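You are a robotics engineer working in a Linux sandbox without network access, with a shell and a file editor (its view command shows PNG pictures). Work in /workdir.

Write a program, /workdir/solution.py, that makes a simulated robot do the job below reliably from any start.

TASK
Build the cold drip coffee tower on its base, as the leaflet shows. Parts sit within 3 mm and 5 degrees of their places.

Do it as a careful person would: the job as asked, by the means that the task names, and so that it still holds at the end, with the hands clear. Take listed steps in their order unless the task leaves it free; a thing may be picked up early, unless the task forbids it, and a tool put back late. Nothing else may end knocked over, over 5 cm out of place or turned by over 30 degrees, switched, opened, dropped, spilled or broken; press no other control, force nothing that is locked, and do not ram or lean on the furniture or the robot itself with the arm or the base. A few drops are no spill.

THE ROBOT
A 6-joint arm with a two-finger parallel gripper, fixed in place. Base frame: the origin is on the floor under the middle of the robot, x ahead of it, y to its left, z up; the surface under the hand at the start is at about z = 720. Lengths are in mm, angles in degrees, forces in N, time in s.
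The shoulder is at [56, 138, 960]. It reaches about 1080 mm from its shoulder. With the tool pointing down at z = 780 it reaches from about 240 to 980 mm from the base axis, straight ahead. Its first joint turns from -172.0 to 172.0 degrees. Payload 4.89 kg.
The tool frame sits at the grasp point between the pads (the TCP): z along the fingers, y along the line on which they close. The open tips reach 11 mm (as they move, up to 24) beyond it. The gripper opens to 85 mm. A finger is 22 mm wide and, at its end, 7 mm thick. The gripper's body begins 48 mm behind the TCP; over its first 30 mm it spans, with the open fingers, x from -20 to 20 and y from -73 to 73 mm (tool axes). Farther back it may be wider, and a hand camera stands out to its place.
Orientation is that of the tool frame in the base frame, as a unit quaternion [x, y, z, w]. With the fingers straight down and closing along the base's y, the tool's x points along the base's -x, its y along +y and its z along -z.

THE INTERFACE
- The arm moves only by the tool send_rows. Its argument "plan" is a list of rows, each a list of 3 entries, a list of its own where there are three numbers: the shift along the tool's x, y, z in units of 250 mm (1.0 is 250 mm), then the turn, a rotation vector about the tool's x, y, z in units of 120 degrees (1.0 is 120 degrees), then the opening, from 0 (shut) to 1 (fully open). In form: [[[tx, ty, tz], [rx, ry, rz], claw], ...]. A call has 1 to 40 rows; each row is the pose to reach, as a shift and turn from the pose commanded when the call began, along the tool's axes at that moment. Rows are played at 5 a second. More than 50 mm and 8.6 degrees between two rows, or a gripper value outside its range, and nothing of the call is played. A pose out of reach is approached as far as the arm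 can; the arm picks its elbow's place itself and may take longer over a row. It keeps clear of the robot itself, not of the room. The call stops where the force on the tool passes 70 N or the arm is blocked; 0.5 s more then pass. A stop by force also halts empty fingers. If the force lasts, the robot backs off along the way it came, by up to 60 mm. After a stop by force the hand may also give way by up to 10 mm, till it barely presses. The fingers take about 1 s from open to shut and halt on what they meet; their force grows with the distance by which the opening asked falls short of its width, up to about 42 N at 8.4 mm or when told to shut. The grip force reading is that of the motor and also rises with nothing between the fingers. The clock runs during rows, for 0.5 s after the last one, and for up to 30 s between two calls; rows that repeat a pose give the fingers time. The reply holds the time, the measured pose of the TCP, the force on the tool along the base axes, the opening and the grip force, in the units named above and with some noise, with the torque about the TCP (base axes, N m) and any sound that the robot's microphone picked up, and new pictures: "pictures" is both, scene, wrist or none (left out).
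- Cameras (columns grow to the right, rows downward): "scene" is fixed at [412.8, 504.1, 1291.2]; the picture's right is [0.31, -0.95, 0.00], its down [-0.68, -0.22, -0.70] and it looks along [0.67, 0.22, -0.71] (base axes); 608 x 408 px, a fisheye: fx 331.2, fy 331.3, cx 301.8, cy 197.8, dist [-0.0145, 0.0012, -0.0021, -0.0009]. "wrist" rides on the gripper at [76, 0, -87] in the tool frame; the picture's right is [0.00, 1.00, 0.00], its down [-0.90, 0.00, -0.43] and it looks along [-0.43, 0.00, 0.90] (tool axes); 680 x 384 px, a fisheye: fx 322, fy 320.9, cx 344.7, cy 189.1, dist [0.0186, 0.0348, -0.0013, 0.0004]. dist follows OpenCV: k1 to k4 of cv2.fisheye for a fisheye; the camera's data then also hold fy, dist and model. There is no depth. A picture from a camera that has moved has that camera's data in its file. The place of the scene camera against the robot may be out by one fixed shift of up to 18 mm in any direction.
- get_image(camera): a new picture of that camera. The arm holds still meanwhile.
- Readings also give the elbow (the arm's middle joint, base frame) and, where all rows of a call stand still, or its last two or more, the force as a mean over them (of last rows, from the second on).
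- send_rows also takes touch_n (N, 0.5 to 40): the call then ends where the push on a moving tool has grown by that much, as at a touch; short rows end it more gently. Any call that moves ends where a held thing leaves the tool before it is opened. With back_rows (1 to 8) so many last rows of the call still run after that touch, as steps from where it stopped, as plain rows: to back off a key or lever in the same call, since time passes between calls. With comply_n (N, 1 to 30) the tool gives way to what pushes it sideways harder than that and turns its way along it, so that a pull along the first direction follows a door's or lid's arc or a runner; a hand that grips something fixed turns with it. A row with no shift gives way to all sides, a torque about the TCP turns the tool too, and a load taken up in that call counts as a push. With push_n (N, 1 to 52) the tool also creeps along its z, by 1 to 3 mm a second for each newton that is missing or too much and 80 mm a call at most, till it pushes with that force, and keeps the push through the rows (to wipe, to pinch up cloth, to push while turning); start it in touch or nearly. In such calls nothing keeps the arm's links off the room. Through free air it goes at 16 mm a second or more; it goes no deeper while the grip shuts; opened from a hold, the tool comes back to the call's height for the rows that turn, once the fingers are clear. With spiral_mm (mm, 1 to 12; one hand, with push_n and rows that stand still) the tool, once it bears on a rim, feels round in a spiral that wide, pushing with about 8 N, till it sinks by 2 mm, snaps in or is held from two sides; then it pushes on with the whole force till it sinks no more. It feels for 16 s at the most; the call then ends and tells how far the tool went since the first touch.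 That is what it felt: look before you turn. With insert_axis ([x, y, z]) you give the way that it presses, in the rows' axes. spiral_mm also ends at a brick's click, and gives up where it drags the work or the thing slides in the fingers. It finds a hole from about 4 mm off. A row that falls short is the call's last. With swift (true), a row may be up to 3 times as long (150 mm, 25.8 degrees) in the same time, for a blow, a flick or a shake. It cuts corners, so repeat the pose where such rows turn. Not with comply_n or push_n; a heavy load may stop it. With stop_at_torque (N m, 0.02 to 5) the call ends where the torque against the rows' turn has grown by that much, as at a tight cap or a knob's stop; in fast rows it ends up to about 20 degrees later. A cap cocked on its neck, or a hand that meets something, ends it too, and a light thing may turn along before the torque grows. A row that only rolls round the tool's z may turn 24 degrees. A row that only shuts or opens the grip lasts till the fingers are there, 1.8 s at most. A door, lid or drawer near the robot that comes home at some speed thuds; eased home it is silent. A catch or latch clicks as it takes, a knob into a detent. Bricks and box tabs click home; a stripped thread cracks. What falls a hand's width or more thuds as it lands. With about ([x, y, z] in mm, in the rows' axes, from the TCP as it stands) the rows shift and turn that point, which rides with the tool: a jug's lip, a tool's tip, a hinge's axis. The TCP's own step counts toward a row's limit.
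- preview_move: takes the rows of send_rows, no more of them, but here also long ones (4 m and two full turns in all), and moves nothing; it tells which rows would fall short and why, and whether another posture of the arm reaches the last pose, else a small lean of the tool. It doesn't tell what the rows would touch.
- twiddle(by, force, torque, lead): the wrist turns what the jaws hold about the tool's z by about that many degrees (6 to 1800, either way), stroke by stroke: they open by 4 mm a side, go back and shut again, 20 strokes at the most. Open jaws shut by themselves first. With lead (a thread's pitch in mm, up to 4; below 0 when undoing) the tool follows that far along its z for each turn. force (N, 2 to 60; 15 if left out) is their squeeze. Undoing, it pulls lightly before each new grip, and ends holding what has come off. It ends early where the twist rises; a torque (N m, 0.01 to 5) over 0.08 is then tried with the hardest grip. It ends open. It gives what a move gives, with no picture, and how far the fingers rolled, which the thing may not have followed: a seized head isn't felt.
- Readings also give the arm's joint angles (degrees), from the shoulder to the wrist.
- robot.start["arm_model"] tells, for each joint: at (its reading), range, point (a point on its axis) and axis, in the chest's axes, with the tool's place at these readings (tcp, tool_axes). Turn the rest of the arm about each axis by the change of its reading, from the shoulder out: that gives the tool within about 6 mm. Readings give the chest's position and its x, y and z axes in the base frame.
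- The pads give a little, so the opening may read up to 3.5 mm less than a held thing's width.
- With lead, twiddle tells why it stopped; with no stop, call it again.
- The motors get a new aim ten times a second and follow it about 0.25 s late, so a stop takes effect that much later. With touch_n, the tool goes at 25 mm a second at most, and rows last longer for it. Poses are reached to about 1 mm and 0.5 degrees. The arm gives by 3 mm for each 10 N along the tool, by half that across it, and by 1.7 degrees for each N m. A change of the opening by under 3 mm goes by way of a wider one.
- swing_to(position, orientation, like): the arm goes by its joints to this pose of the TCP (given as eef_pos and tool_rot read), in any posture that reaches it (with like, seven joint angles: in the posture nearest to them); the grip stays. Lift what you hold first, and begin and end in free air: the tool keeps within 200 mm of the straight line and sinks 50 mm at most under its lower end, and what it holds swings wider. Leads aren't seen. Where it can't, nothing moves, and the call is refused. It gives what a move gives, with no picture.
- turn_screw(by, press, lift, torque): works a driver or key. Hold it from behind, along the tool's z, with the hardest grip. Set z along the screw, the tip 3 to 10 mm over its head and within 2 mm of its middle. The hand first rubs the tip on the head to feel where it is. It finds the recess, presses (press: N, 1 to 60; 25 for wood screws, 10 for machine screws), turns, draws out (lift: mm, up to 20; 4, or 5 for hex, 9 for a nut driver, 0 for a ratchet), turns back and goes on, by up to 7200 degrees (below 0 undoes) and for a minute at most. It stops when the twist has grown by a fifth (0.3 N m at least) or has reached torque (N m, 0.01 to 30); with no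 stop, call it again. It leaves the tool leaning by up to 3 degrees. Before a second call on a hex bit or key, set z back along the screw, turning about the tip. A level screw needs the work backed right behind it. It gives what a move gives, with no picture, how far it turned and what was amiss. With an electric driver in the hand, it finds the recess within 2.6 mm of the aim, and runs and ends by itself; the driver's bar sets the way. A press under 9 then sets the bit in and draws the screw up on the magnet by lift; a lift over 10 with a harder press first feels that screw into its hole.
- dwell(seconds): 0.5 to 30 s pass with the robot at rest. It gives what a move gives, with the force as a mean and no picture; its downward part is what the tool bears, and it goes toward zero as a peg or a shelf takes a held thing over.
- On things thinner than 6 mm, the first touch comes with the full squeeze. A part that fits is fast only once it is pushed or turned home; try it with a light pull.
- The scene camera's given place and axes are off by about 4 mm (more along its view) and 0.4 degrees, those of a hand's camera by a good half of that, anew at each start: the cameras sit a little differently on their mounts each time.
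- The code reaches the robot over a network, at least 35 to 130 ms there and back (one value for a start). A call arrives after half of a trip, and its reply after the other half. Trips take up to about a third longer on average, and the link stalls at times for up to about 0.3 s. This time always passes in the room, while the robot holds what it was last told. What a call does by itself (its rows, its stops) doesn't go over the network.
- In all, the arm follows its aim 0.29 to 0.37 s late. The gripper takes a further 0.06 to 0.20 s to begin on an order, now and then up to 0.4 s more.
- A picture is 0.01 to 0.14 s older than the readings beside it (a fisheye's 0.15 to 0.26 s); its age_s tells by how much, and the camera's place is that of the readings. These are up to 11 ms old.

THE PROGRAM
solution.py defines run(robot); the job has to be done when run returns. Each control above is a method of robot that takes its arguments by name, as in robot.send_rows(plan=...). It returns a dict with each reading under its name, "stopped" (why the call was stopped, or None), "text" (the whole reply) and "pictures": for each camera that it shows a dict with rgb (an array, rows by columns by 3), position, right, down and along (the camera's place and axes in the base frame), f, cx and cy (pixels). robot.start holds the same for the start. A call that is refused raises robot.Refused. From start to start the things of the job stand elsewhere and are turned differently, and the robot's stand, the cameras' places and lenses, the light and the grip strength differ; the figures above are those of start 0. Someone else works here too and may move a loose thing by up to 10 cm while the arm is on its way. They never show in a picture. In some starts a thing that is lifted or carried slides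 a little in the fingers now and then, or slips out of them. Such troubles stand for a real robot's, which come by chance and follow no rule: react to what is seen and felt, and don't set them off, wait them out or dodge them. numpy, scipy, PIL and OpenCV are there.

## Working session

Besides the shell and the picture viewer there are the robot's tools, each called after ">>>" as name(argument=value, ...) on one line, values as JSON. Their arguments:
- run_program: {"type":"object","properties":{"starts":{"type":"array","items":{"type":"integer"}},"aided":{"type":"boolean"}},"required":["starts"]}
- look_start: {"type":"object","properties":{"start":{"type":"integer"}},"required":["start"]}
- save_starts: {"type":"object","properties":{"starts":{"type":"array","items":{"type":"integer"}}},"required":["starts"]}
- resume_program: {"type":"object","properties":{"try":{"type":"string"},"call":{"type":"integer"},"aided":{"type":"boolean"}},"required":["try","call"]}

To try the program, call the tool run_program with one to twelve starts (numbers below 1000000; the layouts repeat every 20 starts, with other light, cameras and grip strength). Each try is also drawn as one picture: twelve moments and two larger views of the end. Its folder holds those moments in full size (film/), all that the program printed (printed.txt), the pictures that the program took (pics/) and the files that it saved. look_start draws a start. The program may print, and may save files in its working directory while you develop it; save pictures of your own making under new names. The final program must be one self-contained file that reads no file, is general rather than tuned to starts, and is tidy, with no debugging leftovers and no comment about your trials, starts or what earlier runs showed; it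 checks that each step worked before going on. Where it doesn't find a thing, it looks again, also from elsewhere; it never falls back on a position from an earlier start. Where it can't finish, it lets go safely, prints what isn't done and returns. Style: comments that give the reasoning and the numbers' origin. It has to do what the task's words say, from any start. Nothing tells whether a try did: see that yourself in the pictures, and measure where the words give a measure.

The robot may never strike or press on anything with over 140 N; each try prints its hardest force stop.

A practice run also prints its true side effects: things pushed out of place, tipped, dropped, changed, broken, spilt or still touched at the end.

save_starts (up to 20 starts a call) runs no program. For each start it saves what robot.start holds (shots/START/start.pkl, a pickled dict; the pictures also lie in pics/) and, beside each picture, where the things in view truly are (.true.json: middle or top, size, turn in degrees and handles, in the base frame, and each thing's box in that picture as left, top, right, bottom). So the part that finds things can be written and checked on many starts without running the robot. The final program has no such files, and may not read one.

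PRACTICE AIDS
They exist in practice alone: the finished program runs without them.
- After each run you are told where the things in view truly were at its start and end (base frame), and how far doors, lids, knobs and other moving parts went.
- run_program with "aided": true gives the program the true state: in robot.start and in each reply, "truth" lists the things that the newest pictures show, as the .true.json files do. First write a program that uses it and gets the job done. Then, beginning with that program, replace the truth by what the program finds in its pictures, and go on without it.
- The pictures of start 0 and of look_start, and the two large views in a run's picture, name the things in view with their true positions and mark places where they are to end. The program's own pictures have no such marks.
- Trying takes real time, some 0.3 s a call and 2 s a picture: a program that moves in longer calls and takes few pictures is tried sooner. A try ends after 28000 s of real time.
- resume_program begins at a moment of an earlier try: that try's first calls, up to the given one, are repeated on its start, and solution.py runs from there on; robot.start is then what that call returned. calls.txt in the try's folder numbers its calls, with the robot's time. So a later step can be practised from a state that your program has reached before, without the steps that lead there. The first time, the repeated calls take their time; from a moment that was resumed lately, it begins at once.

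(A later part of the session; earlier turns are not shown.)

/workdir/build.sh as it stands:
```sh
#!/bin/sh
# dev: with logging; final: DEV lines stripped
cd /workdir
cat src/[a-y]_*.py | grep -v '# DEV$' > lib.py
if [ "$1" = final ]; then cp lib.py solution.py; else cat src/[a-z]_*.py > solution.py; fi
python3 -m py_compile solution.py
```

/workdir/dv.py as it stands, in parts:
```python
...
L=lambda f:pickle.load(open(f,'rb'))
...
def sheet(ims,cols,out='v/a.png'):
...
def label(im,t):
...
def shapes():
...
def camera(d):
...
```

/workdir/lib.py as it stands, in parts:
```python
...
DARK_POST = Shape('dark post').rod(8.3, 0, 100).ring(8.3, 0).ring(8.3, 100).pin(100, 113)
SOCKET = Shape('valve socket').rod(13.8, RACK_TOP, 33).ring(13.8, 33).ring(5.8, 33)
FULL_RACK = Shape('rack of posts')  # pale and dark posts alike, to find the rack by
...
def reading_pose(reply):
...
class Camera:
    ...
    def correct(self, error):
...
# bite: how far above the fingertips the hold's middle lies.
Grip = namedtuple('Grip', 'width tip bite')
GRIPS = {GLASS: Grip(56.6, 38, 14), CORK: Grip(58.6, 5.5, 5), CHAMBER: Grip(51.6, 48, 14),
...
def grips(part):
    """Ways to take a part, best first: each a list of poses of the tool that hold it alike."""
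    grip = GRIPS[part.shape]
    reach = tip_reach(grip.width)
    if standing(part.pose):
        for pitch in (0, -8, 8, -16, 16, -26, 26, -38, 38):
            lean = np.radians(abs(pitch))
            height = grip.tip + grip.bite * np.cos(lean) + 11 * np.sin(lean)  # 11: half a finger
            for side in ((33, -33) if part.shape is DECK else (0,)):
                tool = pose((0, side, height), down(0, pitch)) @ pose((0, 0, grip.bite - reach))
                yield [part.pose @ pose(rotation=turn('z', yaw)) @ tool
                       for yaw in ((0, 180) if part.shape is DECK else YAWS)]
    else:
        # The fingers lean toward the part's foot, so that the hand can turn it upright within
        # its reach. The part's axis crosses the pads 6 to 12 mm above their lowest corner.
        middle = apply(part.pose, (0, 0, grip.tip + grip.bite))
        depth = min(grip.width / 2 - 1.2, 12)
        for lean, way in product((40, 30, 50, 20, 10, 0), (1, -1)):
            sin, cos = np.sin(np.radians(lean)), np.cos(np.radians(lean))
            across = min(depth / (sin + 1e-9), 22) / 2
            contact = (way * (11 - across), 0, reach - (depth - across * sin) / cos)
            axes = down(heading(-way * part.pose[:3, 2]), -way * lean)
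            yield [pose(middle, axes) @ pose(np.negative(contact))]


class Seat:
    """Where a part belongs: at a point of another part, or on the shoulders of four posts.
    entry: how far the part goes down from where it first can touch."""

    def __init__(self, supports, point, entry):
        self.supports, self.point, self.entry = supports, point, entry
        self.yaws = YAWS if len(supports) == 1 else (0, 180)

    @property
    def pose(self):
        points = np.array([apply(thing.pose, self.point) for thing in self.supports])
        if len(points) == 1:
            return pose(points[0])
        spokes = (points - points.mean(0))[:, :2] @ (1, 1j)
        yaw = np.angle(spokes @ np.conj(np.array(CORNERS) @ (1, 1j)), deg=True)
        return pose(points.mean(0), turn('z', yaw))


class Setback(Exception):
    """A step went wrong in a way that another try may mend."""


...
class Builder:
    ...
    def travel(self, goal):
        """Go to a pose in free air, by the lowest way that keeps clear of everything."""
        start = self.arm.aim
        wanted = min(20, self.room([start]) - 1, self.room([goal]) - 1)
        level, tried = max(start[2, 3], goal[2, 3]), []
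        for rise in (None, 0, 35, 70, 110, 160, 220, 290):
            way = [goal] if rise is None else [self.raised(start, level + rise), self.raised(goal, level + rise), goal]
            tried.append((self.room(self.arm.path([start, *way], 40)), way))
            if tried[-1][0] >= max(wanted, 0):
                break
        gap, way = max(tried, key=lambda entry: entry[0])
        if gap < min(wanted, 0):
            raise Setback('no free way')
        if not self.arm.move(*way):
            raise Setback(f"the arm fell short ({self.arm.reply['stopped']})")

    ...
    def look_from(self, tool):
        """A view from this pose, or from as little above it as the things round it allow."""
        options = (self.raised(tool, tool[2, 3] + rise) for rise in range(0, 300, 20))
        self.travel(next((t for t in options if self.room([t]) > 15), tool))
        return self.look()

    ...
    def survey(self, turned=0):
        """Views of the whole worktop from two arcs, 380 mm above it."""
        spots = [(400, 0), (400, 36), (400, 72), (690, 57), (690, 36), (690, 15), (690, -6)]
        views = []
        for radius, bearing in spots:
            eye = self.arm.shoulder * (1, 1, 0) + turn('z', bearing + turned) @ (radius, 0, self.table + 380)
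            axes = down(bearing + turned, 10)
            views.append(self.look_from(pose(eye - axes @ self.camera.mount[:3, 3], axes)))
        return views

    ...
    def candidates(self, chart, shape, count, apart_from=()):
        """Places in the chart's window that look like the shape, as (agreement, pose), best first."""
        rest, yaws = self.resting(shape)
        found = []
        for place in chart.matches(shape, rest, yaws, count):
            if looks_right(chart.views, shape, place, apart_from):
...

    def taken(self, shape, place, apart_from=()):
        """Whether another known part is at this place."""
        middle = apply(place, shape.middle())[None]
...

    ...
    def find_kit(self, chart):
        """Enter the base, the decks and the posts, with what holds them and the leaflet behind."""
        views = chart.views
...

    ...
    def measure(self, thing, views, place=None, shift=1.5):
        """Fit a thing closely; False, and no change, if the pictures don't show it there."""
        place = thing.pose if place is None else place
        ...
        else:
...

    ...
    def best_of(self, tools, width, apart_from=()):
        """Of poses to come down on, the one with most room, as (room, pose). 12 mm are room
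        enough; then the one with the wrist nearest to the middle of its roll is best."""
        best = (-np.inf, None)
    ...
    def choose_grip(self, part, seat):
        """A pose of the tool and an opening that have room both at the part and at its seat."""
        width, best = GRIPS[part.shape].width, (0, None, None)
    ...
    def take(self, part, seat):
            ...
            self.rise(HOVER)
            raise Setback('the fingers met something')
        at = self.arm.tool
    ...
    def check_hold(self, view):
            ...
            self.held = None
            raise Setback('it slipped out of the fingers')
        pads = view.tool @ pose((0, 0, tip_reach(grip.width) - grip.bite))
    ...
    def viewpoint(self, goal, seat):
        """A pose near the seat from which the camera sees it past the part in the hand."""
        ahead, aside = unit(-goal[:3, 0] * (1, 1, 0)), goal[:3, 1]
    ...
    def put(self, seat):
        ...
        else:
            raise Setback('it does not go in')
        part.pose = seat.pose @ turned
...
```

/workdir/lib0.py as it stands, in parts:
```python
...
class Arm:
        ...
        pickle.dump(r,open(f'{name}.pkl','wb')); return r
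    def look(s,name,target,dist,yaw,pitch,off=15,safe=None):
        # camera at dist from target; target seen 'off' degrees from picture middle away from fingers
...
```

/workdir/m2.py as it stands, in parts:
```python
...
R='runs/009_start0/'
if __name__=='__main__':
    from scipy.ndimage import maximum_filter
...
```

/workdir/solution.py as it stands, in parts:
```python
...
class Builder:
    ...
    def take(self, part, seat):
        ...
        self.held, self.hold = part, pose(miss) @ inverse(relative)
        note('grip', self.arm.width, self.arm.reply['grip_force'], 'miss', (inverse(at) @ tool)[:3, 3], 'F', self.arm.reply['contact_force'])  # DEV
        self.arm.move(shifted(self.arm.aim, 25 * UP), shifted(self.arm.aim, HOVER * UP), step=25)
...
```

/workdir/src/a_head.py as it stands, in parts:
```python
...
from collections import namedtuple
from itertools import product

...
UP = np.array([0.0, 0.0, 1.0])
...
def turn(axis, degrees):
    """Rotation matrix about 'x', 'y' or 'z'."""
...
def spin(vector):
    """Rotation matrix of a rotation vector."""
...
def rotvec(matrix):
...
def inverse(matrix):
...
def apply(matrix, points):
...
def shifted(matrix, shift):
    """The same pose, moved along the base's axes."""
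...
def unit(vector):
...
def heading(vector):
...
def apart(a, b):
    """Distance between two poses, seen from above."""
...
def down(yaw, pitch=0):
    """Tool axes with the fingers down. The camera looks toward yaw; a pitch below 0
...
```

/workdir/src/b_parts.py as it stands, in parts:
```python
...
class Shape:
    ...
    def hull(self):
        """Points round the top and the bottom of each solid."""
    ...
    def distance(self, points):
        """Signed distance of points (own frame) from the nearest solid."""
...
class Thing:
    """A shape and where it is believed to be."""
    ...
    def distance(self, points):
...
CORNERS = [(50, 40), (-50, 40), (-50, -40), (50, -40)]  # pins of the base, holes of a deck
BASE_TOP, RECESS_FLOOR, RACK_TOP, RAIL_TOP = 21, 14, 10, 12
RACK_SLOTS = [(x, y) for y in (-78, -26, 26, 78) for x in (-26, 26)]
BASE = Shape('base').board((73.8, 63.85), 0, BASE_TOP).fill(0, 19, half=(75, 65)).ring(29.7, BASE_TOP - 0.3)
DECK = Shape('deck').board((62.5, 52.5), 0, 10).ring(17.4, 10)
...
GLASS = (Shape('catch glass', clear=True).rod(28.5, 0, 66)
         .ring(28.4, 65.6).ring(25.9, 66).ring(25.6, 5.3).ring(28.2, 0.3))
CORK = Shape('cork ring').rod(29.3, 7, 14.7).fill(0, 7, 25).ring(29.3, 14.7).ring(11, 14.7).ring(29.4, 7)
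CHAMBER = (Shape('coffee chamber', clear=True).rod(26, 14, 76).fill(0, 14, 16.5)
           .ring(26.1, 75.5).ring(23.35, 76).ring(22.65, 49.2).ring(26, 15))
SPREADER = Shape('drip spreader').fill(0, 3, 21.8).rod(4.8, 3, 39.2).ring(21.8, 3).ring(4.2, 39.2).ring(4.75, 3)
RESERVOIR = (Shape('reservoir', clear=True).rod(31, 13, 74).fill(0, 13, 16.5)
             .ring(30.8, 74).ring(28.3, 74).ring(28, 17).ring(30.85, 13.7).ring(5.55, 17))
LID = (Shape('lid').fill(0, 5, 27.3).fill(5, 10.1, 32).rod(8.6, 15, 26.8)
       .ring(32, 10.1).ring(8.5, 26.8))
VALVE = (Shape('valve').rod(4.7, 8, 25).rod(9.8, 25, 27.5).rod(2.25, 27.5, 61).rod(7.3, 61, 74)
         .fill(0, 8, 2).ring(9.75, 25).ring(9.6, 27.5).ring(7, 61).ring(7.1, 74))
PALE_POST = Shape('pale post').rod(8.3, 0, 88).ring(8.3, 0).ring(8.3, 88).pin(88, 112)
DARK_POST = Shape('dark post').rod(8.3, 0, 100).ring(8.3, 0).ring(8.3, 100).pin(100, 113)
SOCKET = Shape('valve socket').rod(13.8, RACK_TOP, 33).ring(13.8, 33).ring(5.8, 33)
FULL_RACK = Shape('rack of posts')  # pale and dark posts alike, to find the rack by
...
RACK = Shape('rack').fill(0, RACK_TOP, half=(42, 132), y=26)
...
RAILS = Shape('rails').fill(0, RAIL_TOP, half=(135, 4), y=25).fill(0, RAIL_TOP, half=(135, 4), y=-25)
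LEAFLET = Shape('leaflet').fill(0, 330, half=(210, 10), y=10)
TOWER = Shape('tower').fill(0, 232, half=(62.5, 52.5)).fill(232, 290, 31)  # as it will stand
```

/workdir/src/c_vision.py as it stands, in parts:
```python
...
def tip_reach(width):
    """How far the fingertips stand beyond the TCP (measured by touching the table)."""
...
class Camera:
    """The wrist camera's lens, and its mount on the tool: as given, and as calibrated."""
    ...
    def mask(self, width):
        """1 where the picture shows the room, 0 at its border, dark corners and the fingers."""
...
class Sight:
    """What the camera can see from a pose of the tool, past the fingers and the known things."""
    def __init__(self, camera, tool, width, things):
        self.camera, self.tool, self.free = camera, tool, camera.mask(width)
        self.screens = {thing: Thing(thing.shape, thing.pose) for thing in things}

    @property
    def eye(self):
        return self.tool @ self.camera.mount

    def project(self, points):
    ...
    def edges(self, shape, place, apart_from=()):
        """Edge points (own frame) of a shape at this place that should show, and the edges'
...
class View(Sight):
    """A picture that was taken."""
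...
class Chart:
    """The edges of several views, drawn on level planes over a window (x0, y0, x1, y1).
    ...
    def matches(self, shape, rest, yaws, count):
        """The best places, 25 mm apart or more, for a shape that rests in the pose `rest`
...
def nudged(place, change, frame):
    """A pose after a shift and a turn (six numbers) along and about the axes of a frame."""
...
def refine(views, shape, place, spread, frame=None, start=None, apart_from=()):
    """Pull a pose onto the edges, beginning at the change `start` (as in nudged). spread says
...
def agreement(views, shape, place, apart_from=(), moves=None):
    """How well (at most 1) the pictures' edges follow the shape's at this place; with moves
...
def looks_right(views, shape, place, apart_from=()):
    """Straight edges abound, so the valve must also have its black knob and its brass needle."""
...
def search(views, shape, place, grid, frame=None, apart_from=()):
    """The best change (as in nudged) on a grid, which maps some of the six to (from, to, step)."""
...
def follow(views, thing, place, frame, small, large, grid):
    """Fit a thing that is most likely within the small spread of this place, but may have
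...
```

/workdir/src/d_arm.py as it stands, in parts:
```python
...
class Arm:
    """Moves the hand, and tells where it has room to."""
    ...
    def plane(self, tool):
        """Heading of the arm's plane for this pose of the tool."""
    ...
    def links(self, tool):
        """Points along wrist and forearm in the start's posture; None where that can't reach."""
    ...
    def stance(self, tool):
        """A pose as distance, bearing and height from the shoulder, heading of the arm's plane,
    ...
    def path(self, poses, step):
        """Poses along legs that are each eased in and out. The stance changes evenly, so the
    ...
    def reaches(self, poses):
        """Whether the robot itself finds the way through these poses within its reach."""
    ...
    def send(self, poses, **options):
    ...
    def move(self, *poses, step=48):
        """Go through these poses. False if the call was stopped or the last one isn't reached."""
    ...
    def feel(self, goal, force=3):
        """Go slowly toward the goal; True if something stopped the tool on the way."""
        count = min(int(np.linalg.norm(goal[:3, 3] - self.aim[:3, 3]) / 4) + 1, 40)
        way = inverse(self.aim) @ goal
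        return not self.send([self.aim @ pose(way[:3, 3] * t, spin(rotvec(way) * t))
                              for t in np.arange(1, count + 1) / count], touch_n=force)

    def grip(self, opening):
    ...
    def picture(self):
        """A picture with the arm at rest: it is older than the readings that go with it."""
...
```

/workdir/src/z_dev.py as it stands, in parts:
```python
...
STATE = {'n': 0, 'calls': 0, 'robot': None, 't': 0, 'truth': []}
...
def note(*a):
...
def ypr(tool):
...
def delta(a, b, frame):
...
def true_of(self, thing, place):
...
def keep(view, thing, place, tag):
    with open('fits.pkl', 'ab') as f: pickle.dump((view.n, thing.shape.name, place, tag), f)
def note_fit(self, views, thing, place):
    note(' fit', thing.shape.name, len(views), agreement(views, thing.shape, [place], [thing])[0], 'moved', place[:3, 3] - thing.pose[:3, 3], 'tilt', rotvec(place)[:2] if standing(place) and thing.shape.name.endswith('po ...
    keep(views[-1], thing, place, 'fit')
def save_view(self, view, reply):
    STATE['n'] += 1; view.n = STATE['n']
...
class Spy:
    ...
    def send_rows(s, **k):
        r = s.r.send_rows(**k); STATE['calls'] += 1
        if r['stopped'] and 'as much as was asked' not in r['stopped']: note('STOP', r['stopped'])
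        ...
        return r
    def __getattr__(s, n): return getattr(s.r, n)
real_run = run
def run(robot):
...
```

```bash
cd /workdir && cp -r src src_v1 && python3 - <<'E'
import re
p='src/d_arm.py'; s=open(p).read()
s=s.replace('''        count = min(int(np.linalg.norm(goal[:3, 3] - self.aim[:3, 3]) / 4) + 1, 40)
        way = inverse(self.aim) @ goal
        return not self.send([self.aim @ pose(way[:3, 3] * t, spin(rotvec(way) * t))
                              for t in np.arange(1, count + 1) / count], touch_n=force)
''','''        start, way = self.aim, inverse(self.aim) @ goal
        length = np.linalg.norm(way[:3, 3])

        def at(share):
            return start @ pose(way[:3, 3] * share, spin(rotvec(way) * share))

        count = min(int(length / 4) + 1, 40)
        if self.send([at((k + 1) / count) for k in range(count)], touch_n=force):
            return False
        # After a touch the commanded pose lies on the line, as far along as the tool got.
        self.aim = at((inverse(start) @ self.tool)[:3, 3] @ way[:3, 3] / length ** 2)
        return True
''')
open(p,'w').write(s)
p='src/c_vision.py'; s=open(p).read()
s=s.replace('''        self.camera, self.tool, self.free = camera, tool, camera.mask(width)
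        self.screens = {thing: Thing(thing.shape, thing.pose) for thing in things}
''','''        self.camera, self.tool, self.free = camera, tool, camera.mask(width)
        self.screen(things)

    def screen(self, things):
        """Take these things, where they now are, for what hides the rest."""
        self.screens = {thing: Thing(thing.shape, thing.pose) for thing in things}
''')
open(p,'w').write(s)
E
cat > src/e_task.py <<'E'


# ---------------------------------------------------------------- grips and seats

# width: what the pads close on. tip: height of the fingertips on the standing part.
# bite: how far above the fingertips the hold's middle lies.
Grip = namedtuple('Grip', 'width tip bite')
GRIPS = {GLASS: Grip(56.6, 38, 14), CORK: Grip(58.6, 5.5, 5), CHAMBER: Grip(51.6, 48, 14),
         SPREADER: Grip(9.4, 22, 9), RESERVOIR: Grip(62, 46, 14), LID: Grip(18, 14.5, 7),
         VALVE: Grip(14.5, 61.5, 7), PALE_POST: Grip(17, 62, 13), DARK_POST: Grip(17, 72, 14),
         # A deck is wider than the hand opens: one finger goes into its middle hole, where its
         # corners bear 13.5 from the centre, and the other onto a long side, 52.5 from it.
         DECK: Grip(39, -4, 9)}
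YAWS = np.arange(0, 360, 15)
HOVER = 105  # from this far above a grip, the camera has the part in the middle of its picture


def standing(place):
    return place[2, 2] > np.cos(np.radians(25))


def grips(part):
    """Ways to take a part, best first: each a list of poses of the tool that hold it alike."""
    grip = GRIPS[part.shape]
    reach = tip_reach(grip.width)
    if standing(part.pose):
        for pitch in (0, -8, 8, -16, 16, -26, 26, -38, 38):
            lean = np.radians(abs(pitch))
            height = grip.tip + grip.bite * np.cos(lean) + 11 * np.sin(lean)  # 11: half a finger
            for side in ((33, -33) if part.shape is DECK else (0,)):
                tool = pose((0, side, height), down(0, pitch)) @ pose((0, 0, grip.bite - reach))
                yield [part.pose @ pose(rotation=turn('z', yaw)) @ tool
                       for yaw in ((0, 180) if part.shape is DECK else YAWS)]
    else:
        # The fingers lean toward the part's foot, so that the hand can turn it upright within
        # its reach. The part's axis crosses the pads 6 to 12 mm above their lowest corner.
        middle = apply(part.pose, (0, 0, grip.tip + grip.bite))
        depth = min(grip.width / 2 - 1.2, 12)
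        for lean, way in product((40, 30, 50, 20, 10, 0), (1, -1)):
            sin, cos = np.sin(np.radians(lean)), np.cos(np.radians(lean))
            across = min(depth / (sin + 1e-9), 22) / 2
            contact = (way * (11 - across), 0, reach - (depth - across * sin) / cos)
            axes = down(heading(-way * part.pose[:3, 2]), -way * lean)
            yield [pose(middle, axes) @ pose(np.negative(contact))]


class Seat:
    """Where a part belongs: at a point of another part, or on the shoulders of four posts.
    entry: how far the part goes down from where it first can touch."""

    def __init__(self, supports, point, entry):
        self.supports, self.point, self.entry = supports, point, entry

    @property
    def pose(self):
        points = np.array([apply(thing.pose, self.point) for thing in self.supports])
        if len(points) == 1:
            return pose(points[0])
        spokes = (points - points.mean(0))[:, :2] @ (1, 1j)
        yaw = np.angle(spokes @ np.conj(np.array(CORNERS) @ (1, 1j)), deg=True)
        return pose(points.mean(0), turn('z', yaw))

    def tools(self, hold):
        """The poses of the tool that put a part, held like this, on the seat."""
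        yaws = YAWS if len(self.supports) == 1 else (0, 180)
        return [self.pose @ pose(rotation=turn('z', yaw)) @ inverse(hold) for yaw in yaws]

    def touched(self):
        """The support that the hand may come as near to as the part's grip brings it."""
        return self.supports if len(self.supports) == 1 else []


class Setback(Exception):
    """A step went wrong in a way that another try may mend."""


class Lost(Setback):
    """A part is not where it was thought to be."""


# ---------------------------------------------------------------- the job

WORKTOP = (120, -220, 1080, 820)  # the part of the table that the arm reaches
LOOSE = (CORK, SPREADER, CHAMBER, RESERVOIR, GLASS, LID, VALVE)
POSTS = (PALE_POST, DARK_POST)
LYING_VALVE = pose((-38, 0, 11.4), turn('y', 93.3))  # it rests on its collar and its knob
# Agreements: the bare table gives up to 0.2, a part in plain sight 0.5 to 0.85.
LIKELY, SURE = 0.3, 0.42


class Builder:
    def __init__(self, robot):
        self.arm, self.camera = Arm(robot), Camera(robot.start)
        self.table = 720.0  # as the task gives it, until the fingers have felt it
        self.base = self.socket = None
        self.fixtures, self.loose, self.built = [], [], []
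        # The part in the hand, its pose in the tool frame, and where it was taken from.
        self.held = self.hold = self.origin = None

    def things(self, *apart_from):
        return [t for t in self.fixtures + self.loose + self.built if t not in apart_from]

    # ---- moving

    def room(self, tools):
        load = None if self.held is None else apply(self.hold, self.held.shape.hull())
        return self.arm.room(tools, max(self.arm.width, self.arm.opening), self.things(self.held), self.table, load)

    def raised(self, tool, level):
        """The pose lifted to this level, and moved in or out as far as the arm's reach asks."""
        tool = shifted(tool, (level - tool[2, 3]) * UP)
        inward = unit((self.arm.shoulder - tool[:3, 3]) * (1, 1, 0))
        options = (shifted(tool, pull * inward) for pull in sorted(range(-200, 300, 25), key=abs))
        return next((t for t in options if self.arm.links(t) is not None), tool)

    def check_grip(self):
        """Shut fingers close further as soon as the part has left them."""
        if self.held is not None:
            self.held.pose = self.arm.tool @ self.hold
            if abs(self.arm.width - GRIPS[self.held.shape].width + 1) > 5:
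                self.held = None
                raise Lost('it slipped out of the fingers')

    def go(self, *poses, step=48):
        arrived = self.arm.move(*poses, step=step)
        self.check_grip()
        if not arrived:
            raise Setback(f"the arm did not get there ({self.arm.reply['stopped'] or 'out of reach'})")

    def travel(self, goal):
        """Go to a pose in free air, by the lowest way that keeps clear of everything."""
        def reached(way):  # the arm may stand just outside the reach that its model allows
            return list(dropwhile(lambda t: self.arm.links(t) is None, self.arm.path([start, *way], 40))) or way

        start = self.arm.aim
        wanted = min(20, self.room(reached([start, goal])[:1]) - 1, self.room([goal]) - 1)
        level, tight = max(start[2, 3], goal[2, 3]), []
        for rise in (None, 0, 35, 70, 110, 160, 220, 290):
            way = [goal] if rise is None else [self.raised(start, level + rise), self.raised(goal, level + rise), goal]
            gap = self.room(reached(way))
            if gap < max(wanted, 0):
                tight.append((gap, way))
            elif self.arm.reaches(way):
                return self.go(*way)
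        for gap, way in sorted(tight, key=lambda entry: -entry[0]):
            if gap > min(wanted, 0) and self.arm.reaches(way):
                return self.go(*way)
        raise Setback('the arm has no free way')

    def rise(self, height):
        """Straight up, and gently for the first 25 mm."""
        start = self.arm.aim
        self.go(*[shifted(start, h * UP) for h in (25, height) if h <= height], step=25)

    def look(self):
        reply = self.arm.picture()
        self.check_grip()
        view = View(self.camera, reply, self.things())
        save_view(self, view, reply)  # DEV
        return view

    def look_from(self, tool):
        """A view from this pose, or from as little above it as the things round it allow."""
        options = (self.raised(tool, tool[2, 3] + rise) for rise in range(0, 300, 20))
        self.travel(next((t for t in options if self.room([t]) > 15), tool))
        return self.look()

    def look_down(self, point, turns):
        """Views with the hand over a point, turned from straight ahead by so many degrees."""
        ahead = self.arm.plane(pose(point, down(0)))
        return [self.look_from(pose(point, down(ahead + yaw))) for yaw in turns]

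    # ---- finding

    def survey(self, turned):
        """Views of the whole worktop from two arcs, 380 mm above it."""
        self.arm.opening, views = 85, []
        for radius, bearing in (400, 0), (400, 36), (400, 68), (690, 57), (690, 36), (690, 15), (690, -6):
            eye = self.arm.shoulder * (1, 1, 0) + turn('z', bearing + turned) @ (radius, 0, self.table + 380)
            axes = down(bearing + turned, 10)
            views.append(self.look_from(pose(eye - axes @ self.camera.mount[:3, 3], axes)))
        return views

    def rests(self, shape):
        """The ways a loose part rests on the table, each with the turns that tell it apart."""
        table = pose(self.table * UP)
        if shape is VALVE:
            return [(table @ LYING_VALVE, np.arange(0, 360, 6))]
        if shape is DECK:
            return [(shifted(table, RAIL_TOP * UP), np.arange(0, 180, 3))]
        return [(table, np.arange(0, 180, 2) if shape in (BASE, FULL_RACK) else (0,))]

    def candidates(self, chart, shape, apart_from=()):
        """Places in the chart's window that look like the shape, as (agreement, pose), best first."""
        found = []
        for rest, yaws in self.rests(shape):
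            for place in chart.matches(shape, rest, yaws, 40 if shape is VALVE else 6):
                if looks_right(chart.views, shape, place, apart_from):
                    spread = (2, 2, 0, 0, 0, 3 * (len(yaws) > 1))
                    place = refine(chart.views, shape, place, spread, pose(place[:3, 3]), apart_from=apart_from)
                    found.append((agreement(chart.views, shape, place, apart_from), place))
        return sorted(found, key=lambda entry: -entry[0])

    def taken(self, shape, place, apart_from=()):
        """Whether another known part is at this place."""
        middle = apply(place, shape.middle())[None]
        return any(t.distance(middle)[0] < 3 for t in self.loose + self.built if t not in apart_from)

    def take_stock(self):
        """Find everything. A part that is mistaken here shows as lost when the hand comes for it."""
        views = []
        for turned in (0, -12, 12):
            views += self.survey(turned)
            if self.find_kit(views):
                break
        else:
            raise Setback('the base, the decks and the rack were not all found')
        self.calibrate(views)
        self.find_kit(views)
        chart = Chart(views, WORKTOP, 2, 90)
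        found = [(score, shape, place) for shape in LOOSE for score, place in self.candidates(chart, shape)]
        for score, shape, place in sorted(found, key=lambda entry: -entry[0]):
            if all(t.shape is not shape for t in self.loose) and not self.taken(shape, place):
                self.loose.append(Thing(shape, place))
                note('found', shape.name, score, place[:2, 3], true_of(self, self.loose[-1], place))  # DEV
        self.sort_posts()

    def find_kit(self, views):
        """Enter the base, the decks and the posts, with what holds them and the leaflet behind."""
        chart = Chart(views, WORKTOP, 2, 130)
        found = [entry for shape, count in ((BASE, 1), (FULL_RACK, 1), (DECK, 2))
                 for entry in self.candidates(chart, shape)[:count]]
        note('kit', np.array([score for score, _ in found]) * 100)  # DEV
        if min(score for score, _ in found) < 0.2:
            return False
        base, rack, *decks = (place for _, place in found)
        # The rack looks the same from both ends, but for the valve's socket on one.
        racks = [rack, rack @ pose(rotation=turn('z', 180))]
        sockets = [end @ pose((0, 132, 0)) for end in racks]
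        sockets = [nudged(s, search(views, SOCKET, s, {0: (-6, 6, 1), 1: (-12, 12, 1)}), s) for s in sockets]
        end = np.argmax([agreement(views, SOCKET, place) for place in sockets])
        # The decks lie in a row on two rails, and the leaflet leans back right behind them.
        middle = (decks[0][:3, 3] + decks[1][:3, 3]) / 2
        row = pose((*middle[:2], self.table), decks[0][:3, :3])
        if row[:3, 1] @ (middle - self.arm.shoulder) < 0:
            row = row @ pose(rotation=turn('z', 180))
        self.base, self.socket, self.rack = Thing(BASE, base), Thing(SOCKET, sockets[end]), Thing(RACK, racks[end])
        self.fixtures = [self.socket, self.rack, Thing(RAILS, row), Thing(LEAFLET, row @ pose((0, 78, 0), turn('x', -25)))]
        self.loose = [Thing(DECK, place) for place in decks]
        self.loose += [Thing(DARK_POST, self.rack.pose @ pose((*slot, RACK_TOP))) for slot in RACK_SLOTS]
        self.built = [self.base]
        return True

    def calibrate(self, views):
        """The camera's mount is a few mm out, the fits less than one. Views of a deck from three
        sides and two heights show by how much, once the fingers have felt how high it lies."""
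        decks = [t for t in self.loose if t.shape is DECK]
        deck = min(decks, key=lambda t: np.linalg.norm(t.pose[:3, 3] - self.arm.shoulder))
        for yaw, heights in (-120, (150, 70)), (0, (70, 150)), (120, (150, 70)):
            for height in heights:
                views = views + self.look_down(deck.pose[:3, 3] + height * UP, [yaw])
        tips = [deck.pose @ pose((0, 0, 10 + tip_reach(85)), down(yaw)) for yaw in (90, -90)]
        tool = self.best_of(tips, 85, [deck])[1]
        self.travel(shifted(tool, 35 * UP))
        if not self.arm.feel(shifted(tool, -25 * UP)):
            raise Setback('the deck was not felt where it was seen')
        error = self.arm.tool[2, 3] - tool[2, 3]
        self.rise(50)
        note('table', error)  # DEV
        if abs(error) > 1.5:  # a touch tells the height to about 1 mm
            self.table += error
            for deck in decks:
                deck.pose = shifted(deck.pose, error * UP)
        calibrate(self.camera, views, decks)
        note('calib', self.camera.error)  # DEV

    def sort_posts(self):
        """Tell the four pale posts from the dark ones by their shoulders, which are 12 mm lower."""
        posts = [t for t in self.loose if t.shape in POSTS]
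        views = self.look_down(self.rack.pose[:3, 3] + 175 * UP, (100, 0, -100))
        rack = refine(views, FULL_RACK, self.rack.pose, (2, 2, 0, 0, 0, 1), apart_from=posts)
        for post, slot in zip(posts, RACK_SLOTS):
            post.pose = rack @ pose((*slot, RACK_TOP))
        paleness = [agreement(views, PALE_POST, t.pose, [t]) - agreement(views, DARK_POST, t.pose, [t]) for t in posts]
        for k in np.argsort(paleness)[4:]:
            posts[k].shape = PALE_POST
        note('posts', np.sort(paleness) * 100, (rack - self.rack.pose)[:2, 3])  # DEV

    def measure(self, thing, views, place=None, least=SURE):
        """Fit a thing closely; False, and no change, if the pictures don't show it there."""
        place = thing.pose if place is None else place
        leans = thing.shape in (*POSTS, VALVE) and standing(place)
        turns = thing.shape in (BASE, DECK) or not standing(place)
        grid = {k: (-4, 4, 1) for k in (0, 1)} | {k: (-8, 8, 2) for k in (3, 4) if leans}
        score, fit = follow(views, thing, place, pose(place[:3, 3]), (1, 1, 0, 0.2 * leans, 0.2 * leans, turns),
                            (1.5, 1.5, 0, 3 * leans, 3 * leans, 2 * turns), grid)
        note_fit(self, views, thing, fit, score)  # DEV
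        if score >= SURE:
            thing.pose = fit
        return score >= least

    def spot(self, part, views, window, step=1):
        """Find a part on the table within a window; False if it isn't seen there."""
        for score, place in self.candidates(Chart(views, window, step, 90), part.shape, [part]):
            if score > (SURE if step == 1 else LIKELY) and not self.taken(part.shape, place, [part]):
                note('spot', part.shape.name, score, place[:3, 3], true_of(self, part, place))  # DEV
                part.pose = place
                return True
        return False

    def seek(self, part):
        """Look for a lost part round its last place, and then all over the worktop."""
        self.arm.opening = 85
        self.loose.remove(part)
        try:
            x, y = apply(part.pose, part.shape.middle())[:2]
            if not (self.spot(part, self.look_down((x, y, self.table + 230), (-70, 70)), around(part, 220), 1.5)
                    or any(self.spot(part, self.survey(turned), WORKTOP, 2) for turned in (0, -12))):
                raise Lost('it is nowhere to be seen')
        finally:
            self.loose.append(part)

    # ---- taking

    def best_of(self, tools, width, apart_from=()):
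        """Of poses to come down on, the one with most room, as (room, pose). 12 mm are room
        enough; then the one with the wrist nearest to the middle of its roll is best."""
        tools = sorted(tools, key=lambda t: abs(self.arm.stance(t)[6]))
        best = (-np.inf, tools[0])
        for tool in tools:
            way = [shifted(tool, height * UP) for height in (0, 20, 50, HOVER)]
            gap = self.arm.room(way, width, self.things(*apart_from), self.table)
            if gap > best[0] + 1:
                best = gap, tool
            if gap >= 12:
                break
        return best

    def choose_grip(self, part, seat):
        """A pose of the tool and an opening that have room both at the part and at its seat."""
        width, best = GRIPS[part.shape].width, (0, None, None)
        for tools, spare in product(grips(part), (16, 8)):
            gap, tool = self.best_of(tools, width + spare, [part])
            if gap > best[0] + 1:
                gap = min(gap, self.best_of(seat.tools(inverse(tool) @ part.pose), width + 7, [part, *seat.touched()])[0])
                if gap > best[0] + 1:
                    best = gap, tool, width + spare
            if best[0] >= 5:
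                break
        if best[1] is None:
            raise Setback('the hand has no room to take it')
        return best[1:]

    def approach(self, part, seat):
        """Bring the open fingers just above the part; gives the pose from which to grip it."""
        for _ in range(5):
            tool, opening = self.choose_grip(part, seat)
            relative = inverse(part.pose) @ tool
            note('take', part.shape.name, part.pose[:3, 3], 'yaw,pitch', ypr(tool), 'open', opening)  # DEV
            self.arm.opening = 85
            self.travel(shifted(tool, HOVER * UP))
            views = [self.look()]
            pegged = part.shape in (*POSTS, VALVE) and standing(part.pose)
            if not (pegged and self.measure(part, views) or self.spot(part, views, around(part, 125))):
                raise Lost('it is not where it was')
            if apart(part.pose @ relative, tool) > 6:
                continue
            # Look again from just above it: that is more exact, and it may have been moved.
            top = apply(part.pose, part.shape.hull())[:, 2].max()
            above = top + 14 - apply(tool, (0, 0, tip_reach(opening)))[2]
            self.arm.opening = opening
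            self.go(shifted(part.pose @ relative, above * UP), step=30)
            views.append(self.look())
            if self.measure(part, views[1:], least=LIKELY) and self.measure(part, views):
                self.go(shifted(part.pose @ relative, above * UP))
                return part.pose @ relative
            self.go(shifted(tool, HOVER * UP))
        raise Lost('it is not seen clearly')

    def take(self, part, seat):
        grip, tool = GRIPS[part.shape], self.approach(part, seat)
        if self.arm.feel(tool) and self.arm.tool[2, 3] > tool[2, 3] + 2:
            self.rise(HOVER)
            raise Setback('the fingers met something')
        at, opening = self.arm.tool, self.arm.opening
        self.arm.grip(0)
        if not grip.width - 5 < self.arm.width < grip.width + 2:
            self.arm.grip(opening)
            self.rise(HOVER)
            raise Lost('the fingers did not close on it')
        # The pads centre the part between them, and a deck's hole centres it on the finger too.
        miss = (inverse(at) @ tool)[:3, 3] * (part.shape is not DECK, 0, 1)
        self.held, self.hold, self.origin = part, pose(miss) @ inverse(tool) @ part.pose, part.pose
        note('grip', self.arm.width, self.arm.reply['grip_force'], 'miss', (inverse(at) @ tool)[:3, 3], 'F', self.arm.reply['contact_force'])  # DEV
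        self.rise(HOVER)

    # ---- placing

    def check_hold(self):
        """Look how the part sits in the fingers, where it may have slid; gives the view."""
        view, part, grip = self.look(), self.held, GRIPS[self.held.shape]
        pads = view.tool @ pose((0, 0, tip_reach(grip.width) - grip.bite))
        wide = part.shape is DECK
        score, place = follow([view], part, view.tool @ self.hold, pads,
                              (0.5, 0.4 + wide, 0.3, 0.3, 0.5, wide), (1.5, 0.4 + wide, 4, 0.5 + 2 * wide, 4, 2 * wide),
                              {0: (-6, 6, 1), 2: (-3, 14, 1), 4: (-16, 16, 2)})
        note('hold', score, delta(view.tool @ self.hold, place, pads), 'w', self.arm.width, true_of(self, part, place))  # DEV
        keep(view, part, place, 'hold')  # DEV
        if score >= LIKELY:
            self.hold = inverse(view.tool) @ place
        return view

    def viewpoint(self, goal, seat):
        """A pose near the seat from which the camera sees it past the part in the hand."""
        ahead, aside = unit(-goal[:3, 0] * (1, 1, 0)), goal[:3, 1]
        options = []
        for lift, forward, side in product((45, 90), (0, 35, 70), (0, 70, -70, 115, -115)):
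            tool = shifted(goal, (seat.entry + lift) * UP + forward * ahead + side * aside)
            screens = [t for t in self.things(self.held) if not t.shape.clear] + [Thing(self.held.shape, tool @ self.hold)]
            sight = Sight(self.camera, tool, self.arm.width, screens)
            seen = sum(len(sight.edges(t.shape, t.pose, [t])[0]) for t in seat.supports)
            options.append((seen / np.sqrt(np.linalg.norm(sight.eye[:3, 3] - seat.pose[:3, 3])), tool))
        options.sort(key=lambda entry: -entry[0])
        return next((tool for _, tool in options if self.room([tool]) > 15), shifted(goal, HOVER * UP))

    def insert(self, goal, entry, tries):
        """Lower the part to the goal. Where it lands on a rim, lift it and try the likeliest
        spot beside that one: chamfers and play catch about 1.2 mm, the aim is good to 0.8."""
        def caught(offset):
            return np.exp(-(np.linalg.norm(spots - offset, axis=1) / 1.2) ** 4)

        spots = np.array(list(product(np.linspace(-4, 4, 21), np.linspace(-4, 4, 21), [0])))
        belief = np.exp(-np.linalg.norm(spots, axis=1) / 0.8)
        for _ in range(tries):
            offset = max(spots, key=lambda spot: belief @ caught(spot))
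            self.go(shifted(goal, offset + (entry + 5) * UP), step=15)
            for force in (3, 8):  # the harder push overcomes the friction of a fit
                felt = self.arm.feel(shifted(goal, offset - 6 * UP), force)
                self.check_grip()
                miss = self.arm.tool[:3, 3] - goal[:3, 3]
                note('down', force, offset[:2], 'short', miss[2], 'at', miss[:2], 'F', self.arm.reply['contact_force'], felt)  # DEV
                if miss[2] < 1:
                    break
            if felt and miss[2] < min(entry / 2, 4):
                return True
            belief *= 1 - 0.85 * caught(miss * (1, 1, 0))
            self.go(shifted(goal, offset + (entry + 5) * UP), step=15)
        return False

    def release(self):
        """Open just enough, and draw the hand straight up."""
        part, self.held = self.held, None
        self.arm.grip(GRIPS[part.shape].width + 7)
        self.rise(HOVER - 15)
        self.arm.grip(85)

    def put(self, seat):
        part, width = self.held, GRIPS[self.held.shape].width + 7
        for tries in (3, 6, 9):
            gap, goal = self.best_of(seat.tools(self.hold), width, [part, *seat.touched()])
            note('put', gap, ypr(goal))  # DEV
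            if gap < 0:
                raise Setback('the hand has no room at its seat')
            turned = inverse(seat.pose) @ goal @ self.hold
            self.travel(self.viewpoint(goal, seat))
            view = self.check_hold()
            if not any([self.measure(support, [view], least=LIKELY) for support in seat.supports]):
                note('UNSEEN SEAT')  # DEV
                pass
            self.travel(shifted(seat.pose @ turned @ inverse(self.hold), (seat.entry + 22) * UP))
            self.check_hold()
            if self.insert(seat.pose @ turned @ inverse(self.hold), seat.entry, tries):
                break
            self.rise(25)
        else:
            raise Setback('it does not go in')
        part.pose = seat.pose @ turned
        self.release()
        if not (self.measure(part, [self.look()], least=LIKELY)
                or any(self.measure(part, self.look_down(self.arm.aim[:3, 3], [yaw]), least=LIKELY) for yaw in (90, -90))):
            note('UNSEEN PART')  # DEV
            pass

    def put_back(self):
        """Return the part in the hand to where it was taken from."""
        goal = self.origin @ inverse(self.hold)
        self.travel(shifted(goal, 50 * UP))
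        self.insert(goal, 14, 9)
        self.held.pose = self.origin
        self.release()

    def next_part(self, shape):
        """Of like parts, the one that the growing tower would hem in most goes first."""
        def room(part):
            return max(self.arm.room([tool], 85, [Thing(TOWER, self.base.pose)], -np.inf) for tool in next(grips(part)))

        parts = [t for t in self.loose if t.shape is shape]
        if not parts:
            self.loose.append(Thing(shape, self.base.pose))
            self.seek(self.loose[-1])
        return min(parts or self.loose[-1:], key=room)

    def bring(self, part, seat):
        """Take a part to a seat, with new tries after setbacks."""
        lost = False
        for attempt in range(6):
            try:
                if lost:
                    self.seek(part)
                self.take(part, seat)
                return self.put(seat)
            except Setback as setback:
                print(f'{part.shape.name}: {setback}')
                note('SETBACK', part.shape.name, setback)  # DEV
                lost = isinstance(setback, Lost)
                if self.held is not None:
                    self.put_back()
        raise Setback(f'the {part.shape.name} could not be fitted')

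    def fit(self, shape, seat):
        part = self.next_part(shape)
        if shape is VALVE:
            # It lies flat, and only a hand from straight above fits into the reservoir.
            self.bring(part, Seat([self.socket], (0, 0, 33 - 25), 20))
        self.bring(part, seat)
        self.loose.remove(part)
        self.built.append(part)
        return part

    def build(self):
        self.take_stock()
        base = self.base
        self.measure(base, self.look_down(base.pose[:3, 3] + 125 * UP, (90, -90)))
        glass = self.fit(GLASS, Seat([base], (0, 0, RECESS_FLOOR), 7))
        self.fit(CORK, Seat([glass], (0, 0, 59.3), 7))
        pale = [self.fit(PALE_POST, Seat([base], (*corner, BASE_TOP), 14)) for corner in CORNERS]
        deck = self.fit(DECK, Seat(pale, (0, 0, 88), 24))
        chamber = self.fit(CHAMBER, Seat([deck], (0, 0, 10 - 14), 14))
        self.fit(SPREADER, Seat([chamber], (0, 0, 49), 27))
        dark = [self.fit(DARK_POST, Seat([post], (0, 0, 98), 14)) for post in pale]
        deck = self.fit(DECK, Seat(dark, (0, 0, 100), 13))
        reservoir = self.fit(RESERVOIR, Seat([deck], (0, 0, 10 - 13), 13))
        self.fit(VALVE, Seat([reservoir], (0, 0, 17 - 25), 25))
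        self.fit(LID, Seat([reservoir], (0, 0, 74 - 5), 5))
        self.rise(60)


def around(part, reach):
    """A window of the worktop round a part."""
    x, y = apply(part.pose, part.shape.middle())[:2]
    return x - reach, y - reach, x + reach, y + reach


def run(robot):
    Builder(robot).build()
E
sed -i 's/^from itertools import product/from itertools import dropwhile, product/' src/a_head.py
python3 - <<'E'
p='/workdir/src/z_dev.py'; s=open(p).read()
a=s.index('def note_fit'); b=s.index('def save_view')
s=s[:a]+'''def note_follow(views, thing, place, frame, fits, kept, moved):
    STATE['follow'] = f"k{kept:.2f} m{moved:.2f}" + (f" {delta(place, fits[1], frame)}" if moved > kept + 0.04 else '')
    if moved > kept + 0.04: note('  follow', thing.shape.name, STATE['follow'], 'kept', delta(place, fits[0], frame))
def note_fit(self, views, thing, place, score):
    note(' fit', thing.shape.name, len(views), score, 'moved', place[:3, 3] - thing.pose[:3, 3], rotvec(place @ inverse(thing.pose)), true_of(self, thing, place))
    keep(views[-1], thing, place, 'fit')
'''+s[b:]
s=s.replace('''    def __getattr__(s, n)''','''    def preview_move(s, **k):
        r = s.r.preview_move(**k); STATE['previews'] = STATE.get('previews', 0) + 1
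        if 'every row is in reach' not in r['text']: note('PREVIEW', r['text'][:300].replace('\\n', ' | '))
        return r
    def __getattr__(s, n)''')
open(p,'w').write(s)
E
./build.sh; grep -h -i "preview" -r runs/011_start0/*.txt | head -5; head -c 600 runs/011_start0/log.txt; tail -5 runs/010_start42/calls.txt
```

```text
1 0.1 s preview_move
2 0.2 s preview_move
3 0.4 s preview_move
4 0.5 s preview_move
5 0.7 s preview_move
269 436.1 s send_rows
270 437.0 s send_rows
271 437.9 s send_rows
272 439.9 s send_rows
273 440.8 s send_rowshead: cannot open 'runs/011_start0/log.txt' for reading: No such file or directory
```

```bash
cd /workdir && python3 - <<'E'
p='/workdir/src/z_dev.py'; s=open(p).read()
s=s.replace("STATE['previews'] = STATE.get('previews', 0) + 1","STATE['calls'] += 1")
a=s.index('real_run = run')
s=s[:a]+'''SHAPES = {v.name: v for v in list(globals().values()) if isinstance(v, Shape)}
RESUME = None
#RESUME
real_fit = Builder.fit
def dev_fit(self, shape, seat):
    k = STATE['step'] = STATE.get('step', -1) + 1
    if RESUME and k < RESUME['step']: return self.built[k + 1]
    st = dict(step=k, call=STATE['calls'], table=self.table, error=self.camera.error, aim=self.arm.aim, opening=self.arm.opening, start=STATE['start'],
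              **{n: [(t.shape.name, t.pose) for t in getattr(self, n)] for n in ('fixtures', 'loose', 'built')})
    pickle.dump(st, open(f'state{k:02d}.pkl', 'wb')); note('STEP', k, shape.name, 't', self.arm.reply['t'])
    return real_fit(self, shape, seat)
Builder.fit = dev_fit
if RESUME:
    def dev_stock(self):
        self.table, self.arm.aim, self.arm.opening = RESUME['table'], RESUME['aim'], RESUME['opening']; self.camera.correct(RESUME['error'])
        for n in ('fixtures', 'loose', 'built'): setattr(self, n, [Thing(SHAPES[a], b) for a, b in RESUME[n]])
        self.base, self.socket, self.rack = self.built[0], self.fixtures[0], self.fixtures[1]
        STATE['calls'] = RESUME['call']
    Builder.take_stock = dev_stock
real_run = run
def run(robot):
    t0 = time.process_time(); spy = Spy(robot)
    if RESUME:
        st = dict(RESUME['start']); st['pictures'] = {'wrist': dict(st['pictures']['wrist'], rgb=np.zeros((384, 680, 3), np.uint8))}
        real_init = Builder.__init__
        def dev_init(self, r):
            r.start = st; real_init(self, r); self.arm.reply = robot.start
        Builder.__init__ = dev_init
        STATE['start'] = RESUME['start']
    else:
        st = robot.start
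        STATE['start'] = {k: st[k] for k in ('eef_pos', 'tool_rot', 'width', 'chest position', 'arm_model')}
        STATE['start']['pictures'] = {'wrist': {k: v for k, v in st['pictures']['wrist'].items() if k != 'rgb'}}
    try: real_run(spy)
    except Exception:
        note(traceback.format_exc()); print(traceback.format_exc()[-700:])
    note('END cpu', time.process_time() - t0)
'''
open(p,'w').write(s)
p='/workdir/src/e_task.py'; s=open(p).read()
s=s.replace('''        self.sort_posts()

''','''        self.sort_posts()
        self.measure(self.base, self.look_down(self.base.pose[:3, 3] + 125 * UP, (90, -90)))

''',1)
s=s.replace('''        base = self.base
        self.measure(base, self.look_down(base.pose[:3, 3] + 125 * UP, (90, -90)))
''','''        base = self.base
''')
open(p,'w').write(s)
E
cat > resume.py <<'E'
# resume.py runs/NNN_startS step : builds solution.py that continues from that step; prints the call number
import sys,pickle,base64,os
os.system('./build.sh')
b=open(f'{sys.argv[1]}/state{int(sys.argv[2]):02d}.pkl','rb').read()
s=open('solution.py').read().replace('#RESUME',f"import base64; RESUME = pickle.loads(base64.b64decode({base64.b64encode(b)!r}))")
open('solution.py','w').write(s); print('call',pickle.loads(b)['call'])
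E
cat > fake.py <<'E'
# smoke test of planning code with saved survey pictures (runs/006_*, 007_*) or a saved state00.pkl
from lib import *
from dv import *
import lib,os
d=sys.argv[1]
st=L(f'shots/{int(d.split("start")[1])%20}/start.pkl')
class R:
    start=st
    def __init__(s): s.p=reading_pose(st); s.n=0; s.w=85
    def preview_move(s,plan): assert len(plan)<=40; return dict(text='every row is in reach')
    def send_rows(s,plan,**k):
        prev=np.eye(4); assert len(plan)<=40
        for t,r,c in plan:
            m=pose(np.array(t)*250,spin(np.array(r)*120)); dd=inverse(prev)@m; prev=m
            assert np.linalg.norm(dd[:3,3])<50 and np.linalg.norm(rotvec(dd))<8.6,(dd,)
        s.p=s.p@m; s.n+=len(plan)+2.5; s.w=c*85 if c>0 else s.gw
        return dict(stopped=None,eef_pos=s.p[:3,3],tool_rot=Rotation.from_matrix(s.p[:3,:3]).as_quat(),width=s.w)
r=R(); b=Builder(r); S=shapes()
b.look=lambda:None
if os.path.exists(d+'/state00.pkl'):
    s=L(d+'/state00.pkl')
    for n in ('fixtures','loose','built'): setattr(b,n,[Thing(S[a],p) for a,p in s[n]])
    b.base,b.socket,b.rack=b.built[0],b.fixtures[0],b.fixtures[1]
else:
    rs=[L(f'{d}/s{i}.pkl') for i in range(6)]; V=[View(b.camera,x) for x in rs]
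    sv=b.survey; b.survey=lambda t:(sv(t),V)[1]
    b.calibrate=lambda v:None
    def sp():
        b.look_down(b.rack.pose[:3,3]+175*UP,(100,0,-100))
        for t in [t for t in b.loose if t.shape is DARK_POST][::2]: t.shape=PALE_POST
    b.sort_posts=sp; b.measure=lambda *a,**k:True
    b.take_stock()
    pickle.dump({n:[(t.shape.name,t.pose) for t in getattr(b,n)] for n in ('fixtures','loose','built')},open(d+'/state00.pkl','wb'))
b.spot=lambda *a,**k:True; b.measure=lambda *a,**k:True; b.check_hold=lambda:None; b.take_stock=lambda:None
def ins(goal,entry,tries): b.go(shifted(goal,(entry+5)*UP)); b.go(goal); return True
b.insert=ins
cg=b.choose_grip; out=[]
def c(part,seat):
    t0=time.time(); o=cg(part,seat); r.gw=GRIPS[part.shape].width-1.5; yaw=heading(o[0][:3,1])-90
    pitch=round(rotvec(down(yaw).T@o[0][:3,:3])[1]); gap=round(b.best_of([o[0]],o[1],[part])[0])
    if pitch or gap<5: out.append(f'{part.shape.name} p{pitch} gap{gap}')
    return o
b.choose_grip=c
t0=time.time()
try: b.build()
except Setback as e: out.append('FAIL '+str(e))
print(d[5:],f'cpu {time.time()-t0:.0f} sim {r.n/5:.0f}',out)
E
./build.sh; ls -d runs/00[67]_* | xargs -P2 -n1 python3 fake.py 2>&1 | cut -c1-250 | uniq
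```

```text
valve: the hand has no room to take it
006_start21 cpu 14 sim 344 ['FAIL the valve could not be fitted']
006_start20 cpu 15 sim 404 ['valve p-40 gap23']
valve: the arm has no free way
006_start23 cpu 16 sim 419 ['valve p-40 gap23', 'valve p-40 gap23', 'valve p-40 gap23', 'valve p-40 gap23', 'valve p-40 gap23', 'valve p-40 gap23', 'FAIL the valve could not be fitted']
valve: the arm has no free way
006_start22 cpu 20 sim 433 ['FAIL the valve could not be fitted']
006_start24 cpu 14 sim 416 ['deck p-16 gap12', 'valve p-40 gap23']
006_start25 cpu 13 sim 408 ['deck p-8 gap6', 'valve p-40 gap20']
valve: the hand has no room to take it
007_start27 cpu 14 sim 349 ['deck p-16 gap10', 'FAIL the valve could not be fitted']
007_start26 cpu 16 sim 417 ['valve p-40 gap12']
valve: the hand has no room to take it
007_start28 cpu 15 sim 337 ['coffee chamber p-8 gap50', 'FAIL the valve could not be fitted']
valve: the hand has no room to take it
007_start29 cpu 42 sim 357 ['FAIL the valve could not be fitted']
007_start32 cpu 18 sim 417 ['valve p-40 gap5']
valve: the hand has no room to take it
007_start34 cpu 37 sim 347 ['FAIL the valve could not be fitted']
007_start35 cpu 16 sim 424 ['deck p-26 gap11', 'deck p-26 gap6', 'valve p-20 gap42']
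cork ring: the hand has no room to take it
007_start36 cpu 21 sim 64 ['FAIL the cork ring could not be fitted']
```

```bash
cd /workdir && cat > maps.py <<'E'
from lib import *
from dv import *
S=shapes(); ims=[]
def draw(s,title,c=None,k=0.62,size=440):
    im=np.full((size,size,3),255,np.uint8)
    if c is None: c=s['built'][0][1][:2,3]+(0,20)
    P=lambda p:np.round(np.c_[size/2+k*(p[:,0]-c[0]),size/2-k*(p[:,1]-c[1])]).astype(np.int32)
    for n,p in s['fixtures']+s['built']+s['loose']:
        sh=S[n]; H=apply(p,sh.hull()).reshape(len(sh.solids),-1,3)
        col=(255,0,0) if n=='valve' else (0,0,255) if sh.clear else (0,140,0) if n=='valve socket' else (0,0,0)
        for h in H: cv2.polylines(im,[cv2.convexHull(P(h))],True,col,1,cv2.LINE_AA)
        if sh in LOOSE and n!='valve': cv2.putText(im,n.split()[-1][:3],tuple(P(p[None,:2,3])[0]+(-10,4)),0,.35,(200,0,200),1)
    cv2.line(im,tuple(P(np.array([[56,138]]))[0]),tuple(P(np.array([[56,138]])*.5+c*.5)[0]),(150,150,150),2)
    return label(im,title)
if __name__=='__main__':
    for d in sys.argv[1:]: ims.append(draw(L(d+'/state00.pkl'),d[5:]+' base %s'%L(d+'/state00.pkl')['built'][0][1][:2,3].round()))
    sheet(ims,4)
E
python3 maps.py runs/006_start2[0-3] runs/006_start25 runs/007_start2[6-9] runs/007_start3[456]
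```

```text
(no output)
```

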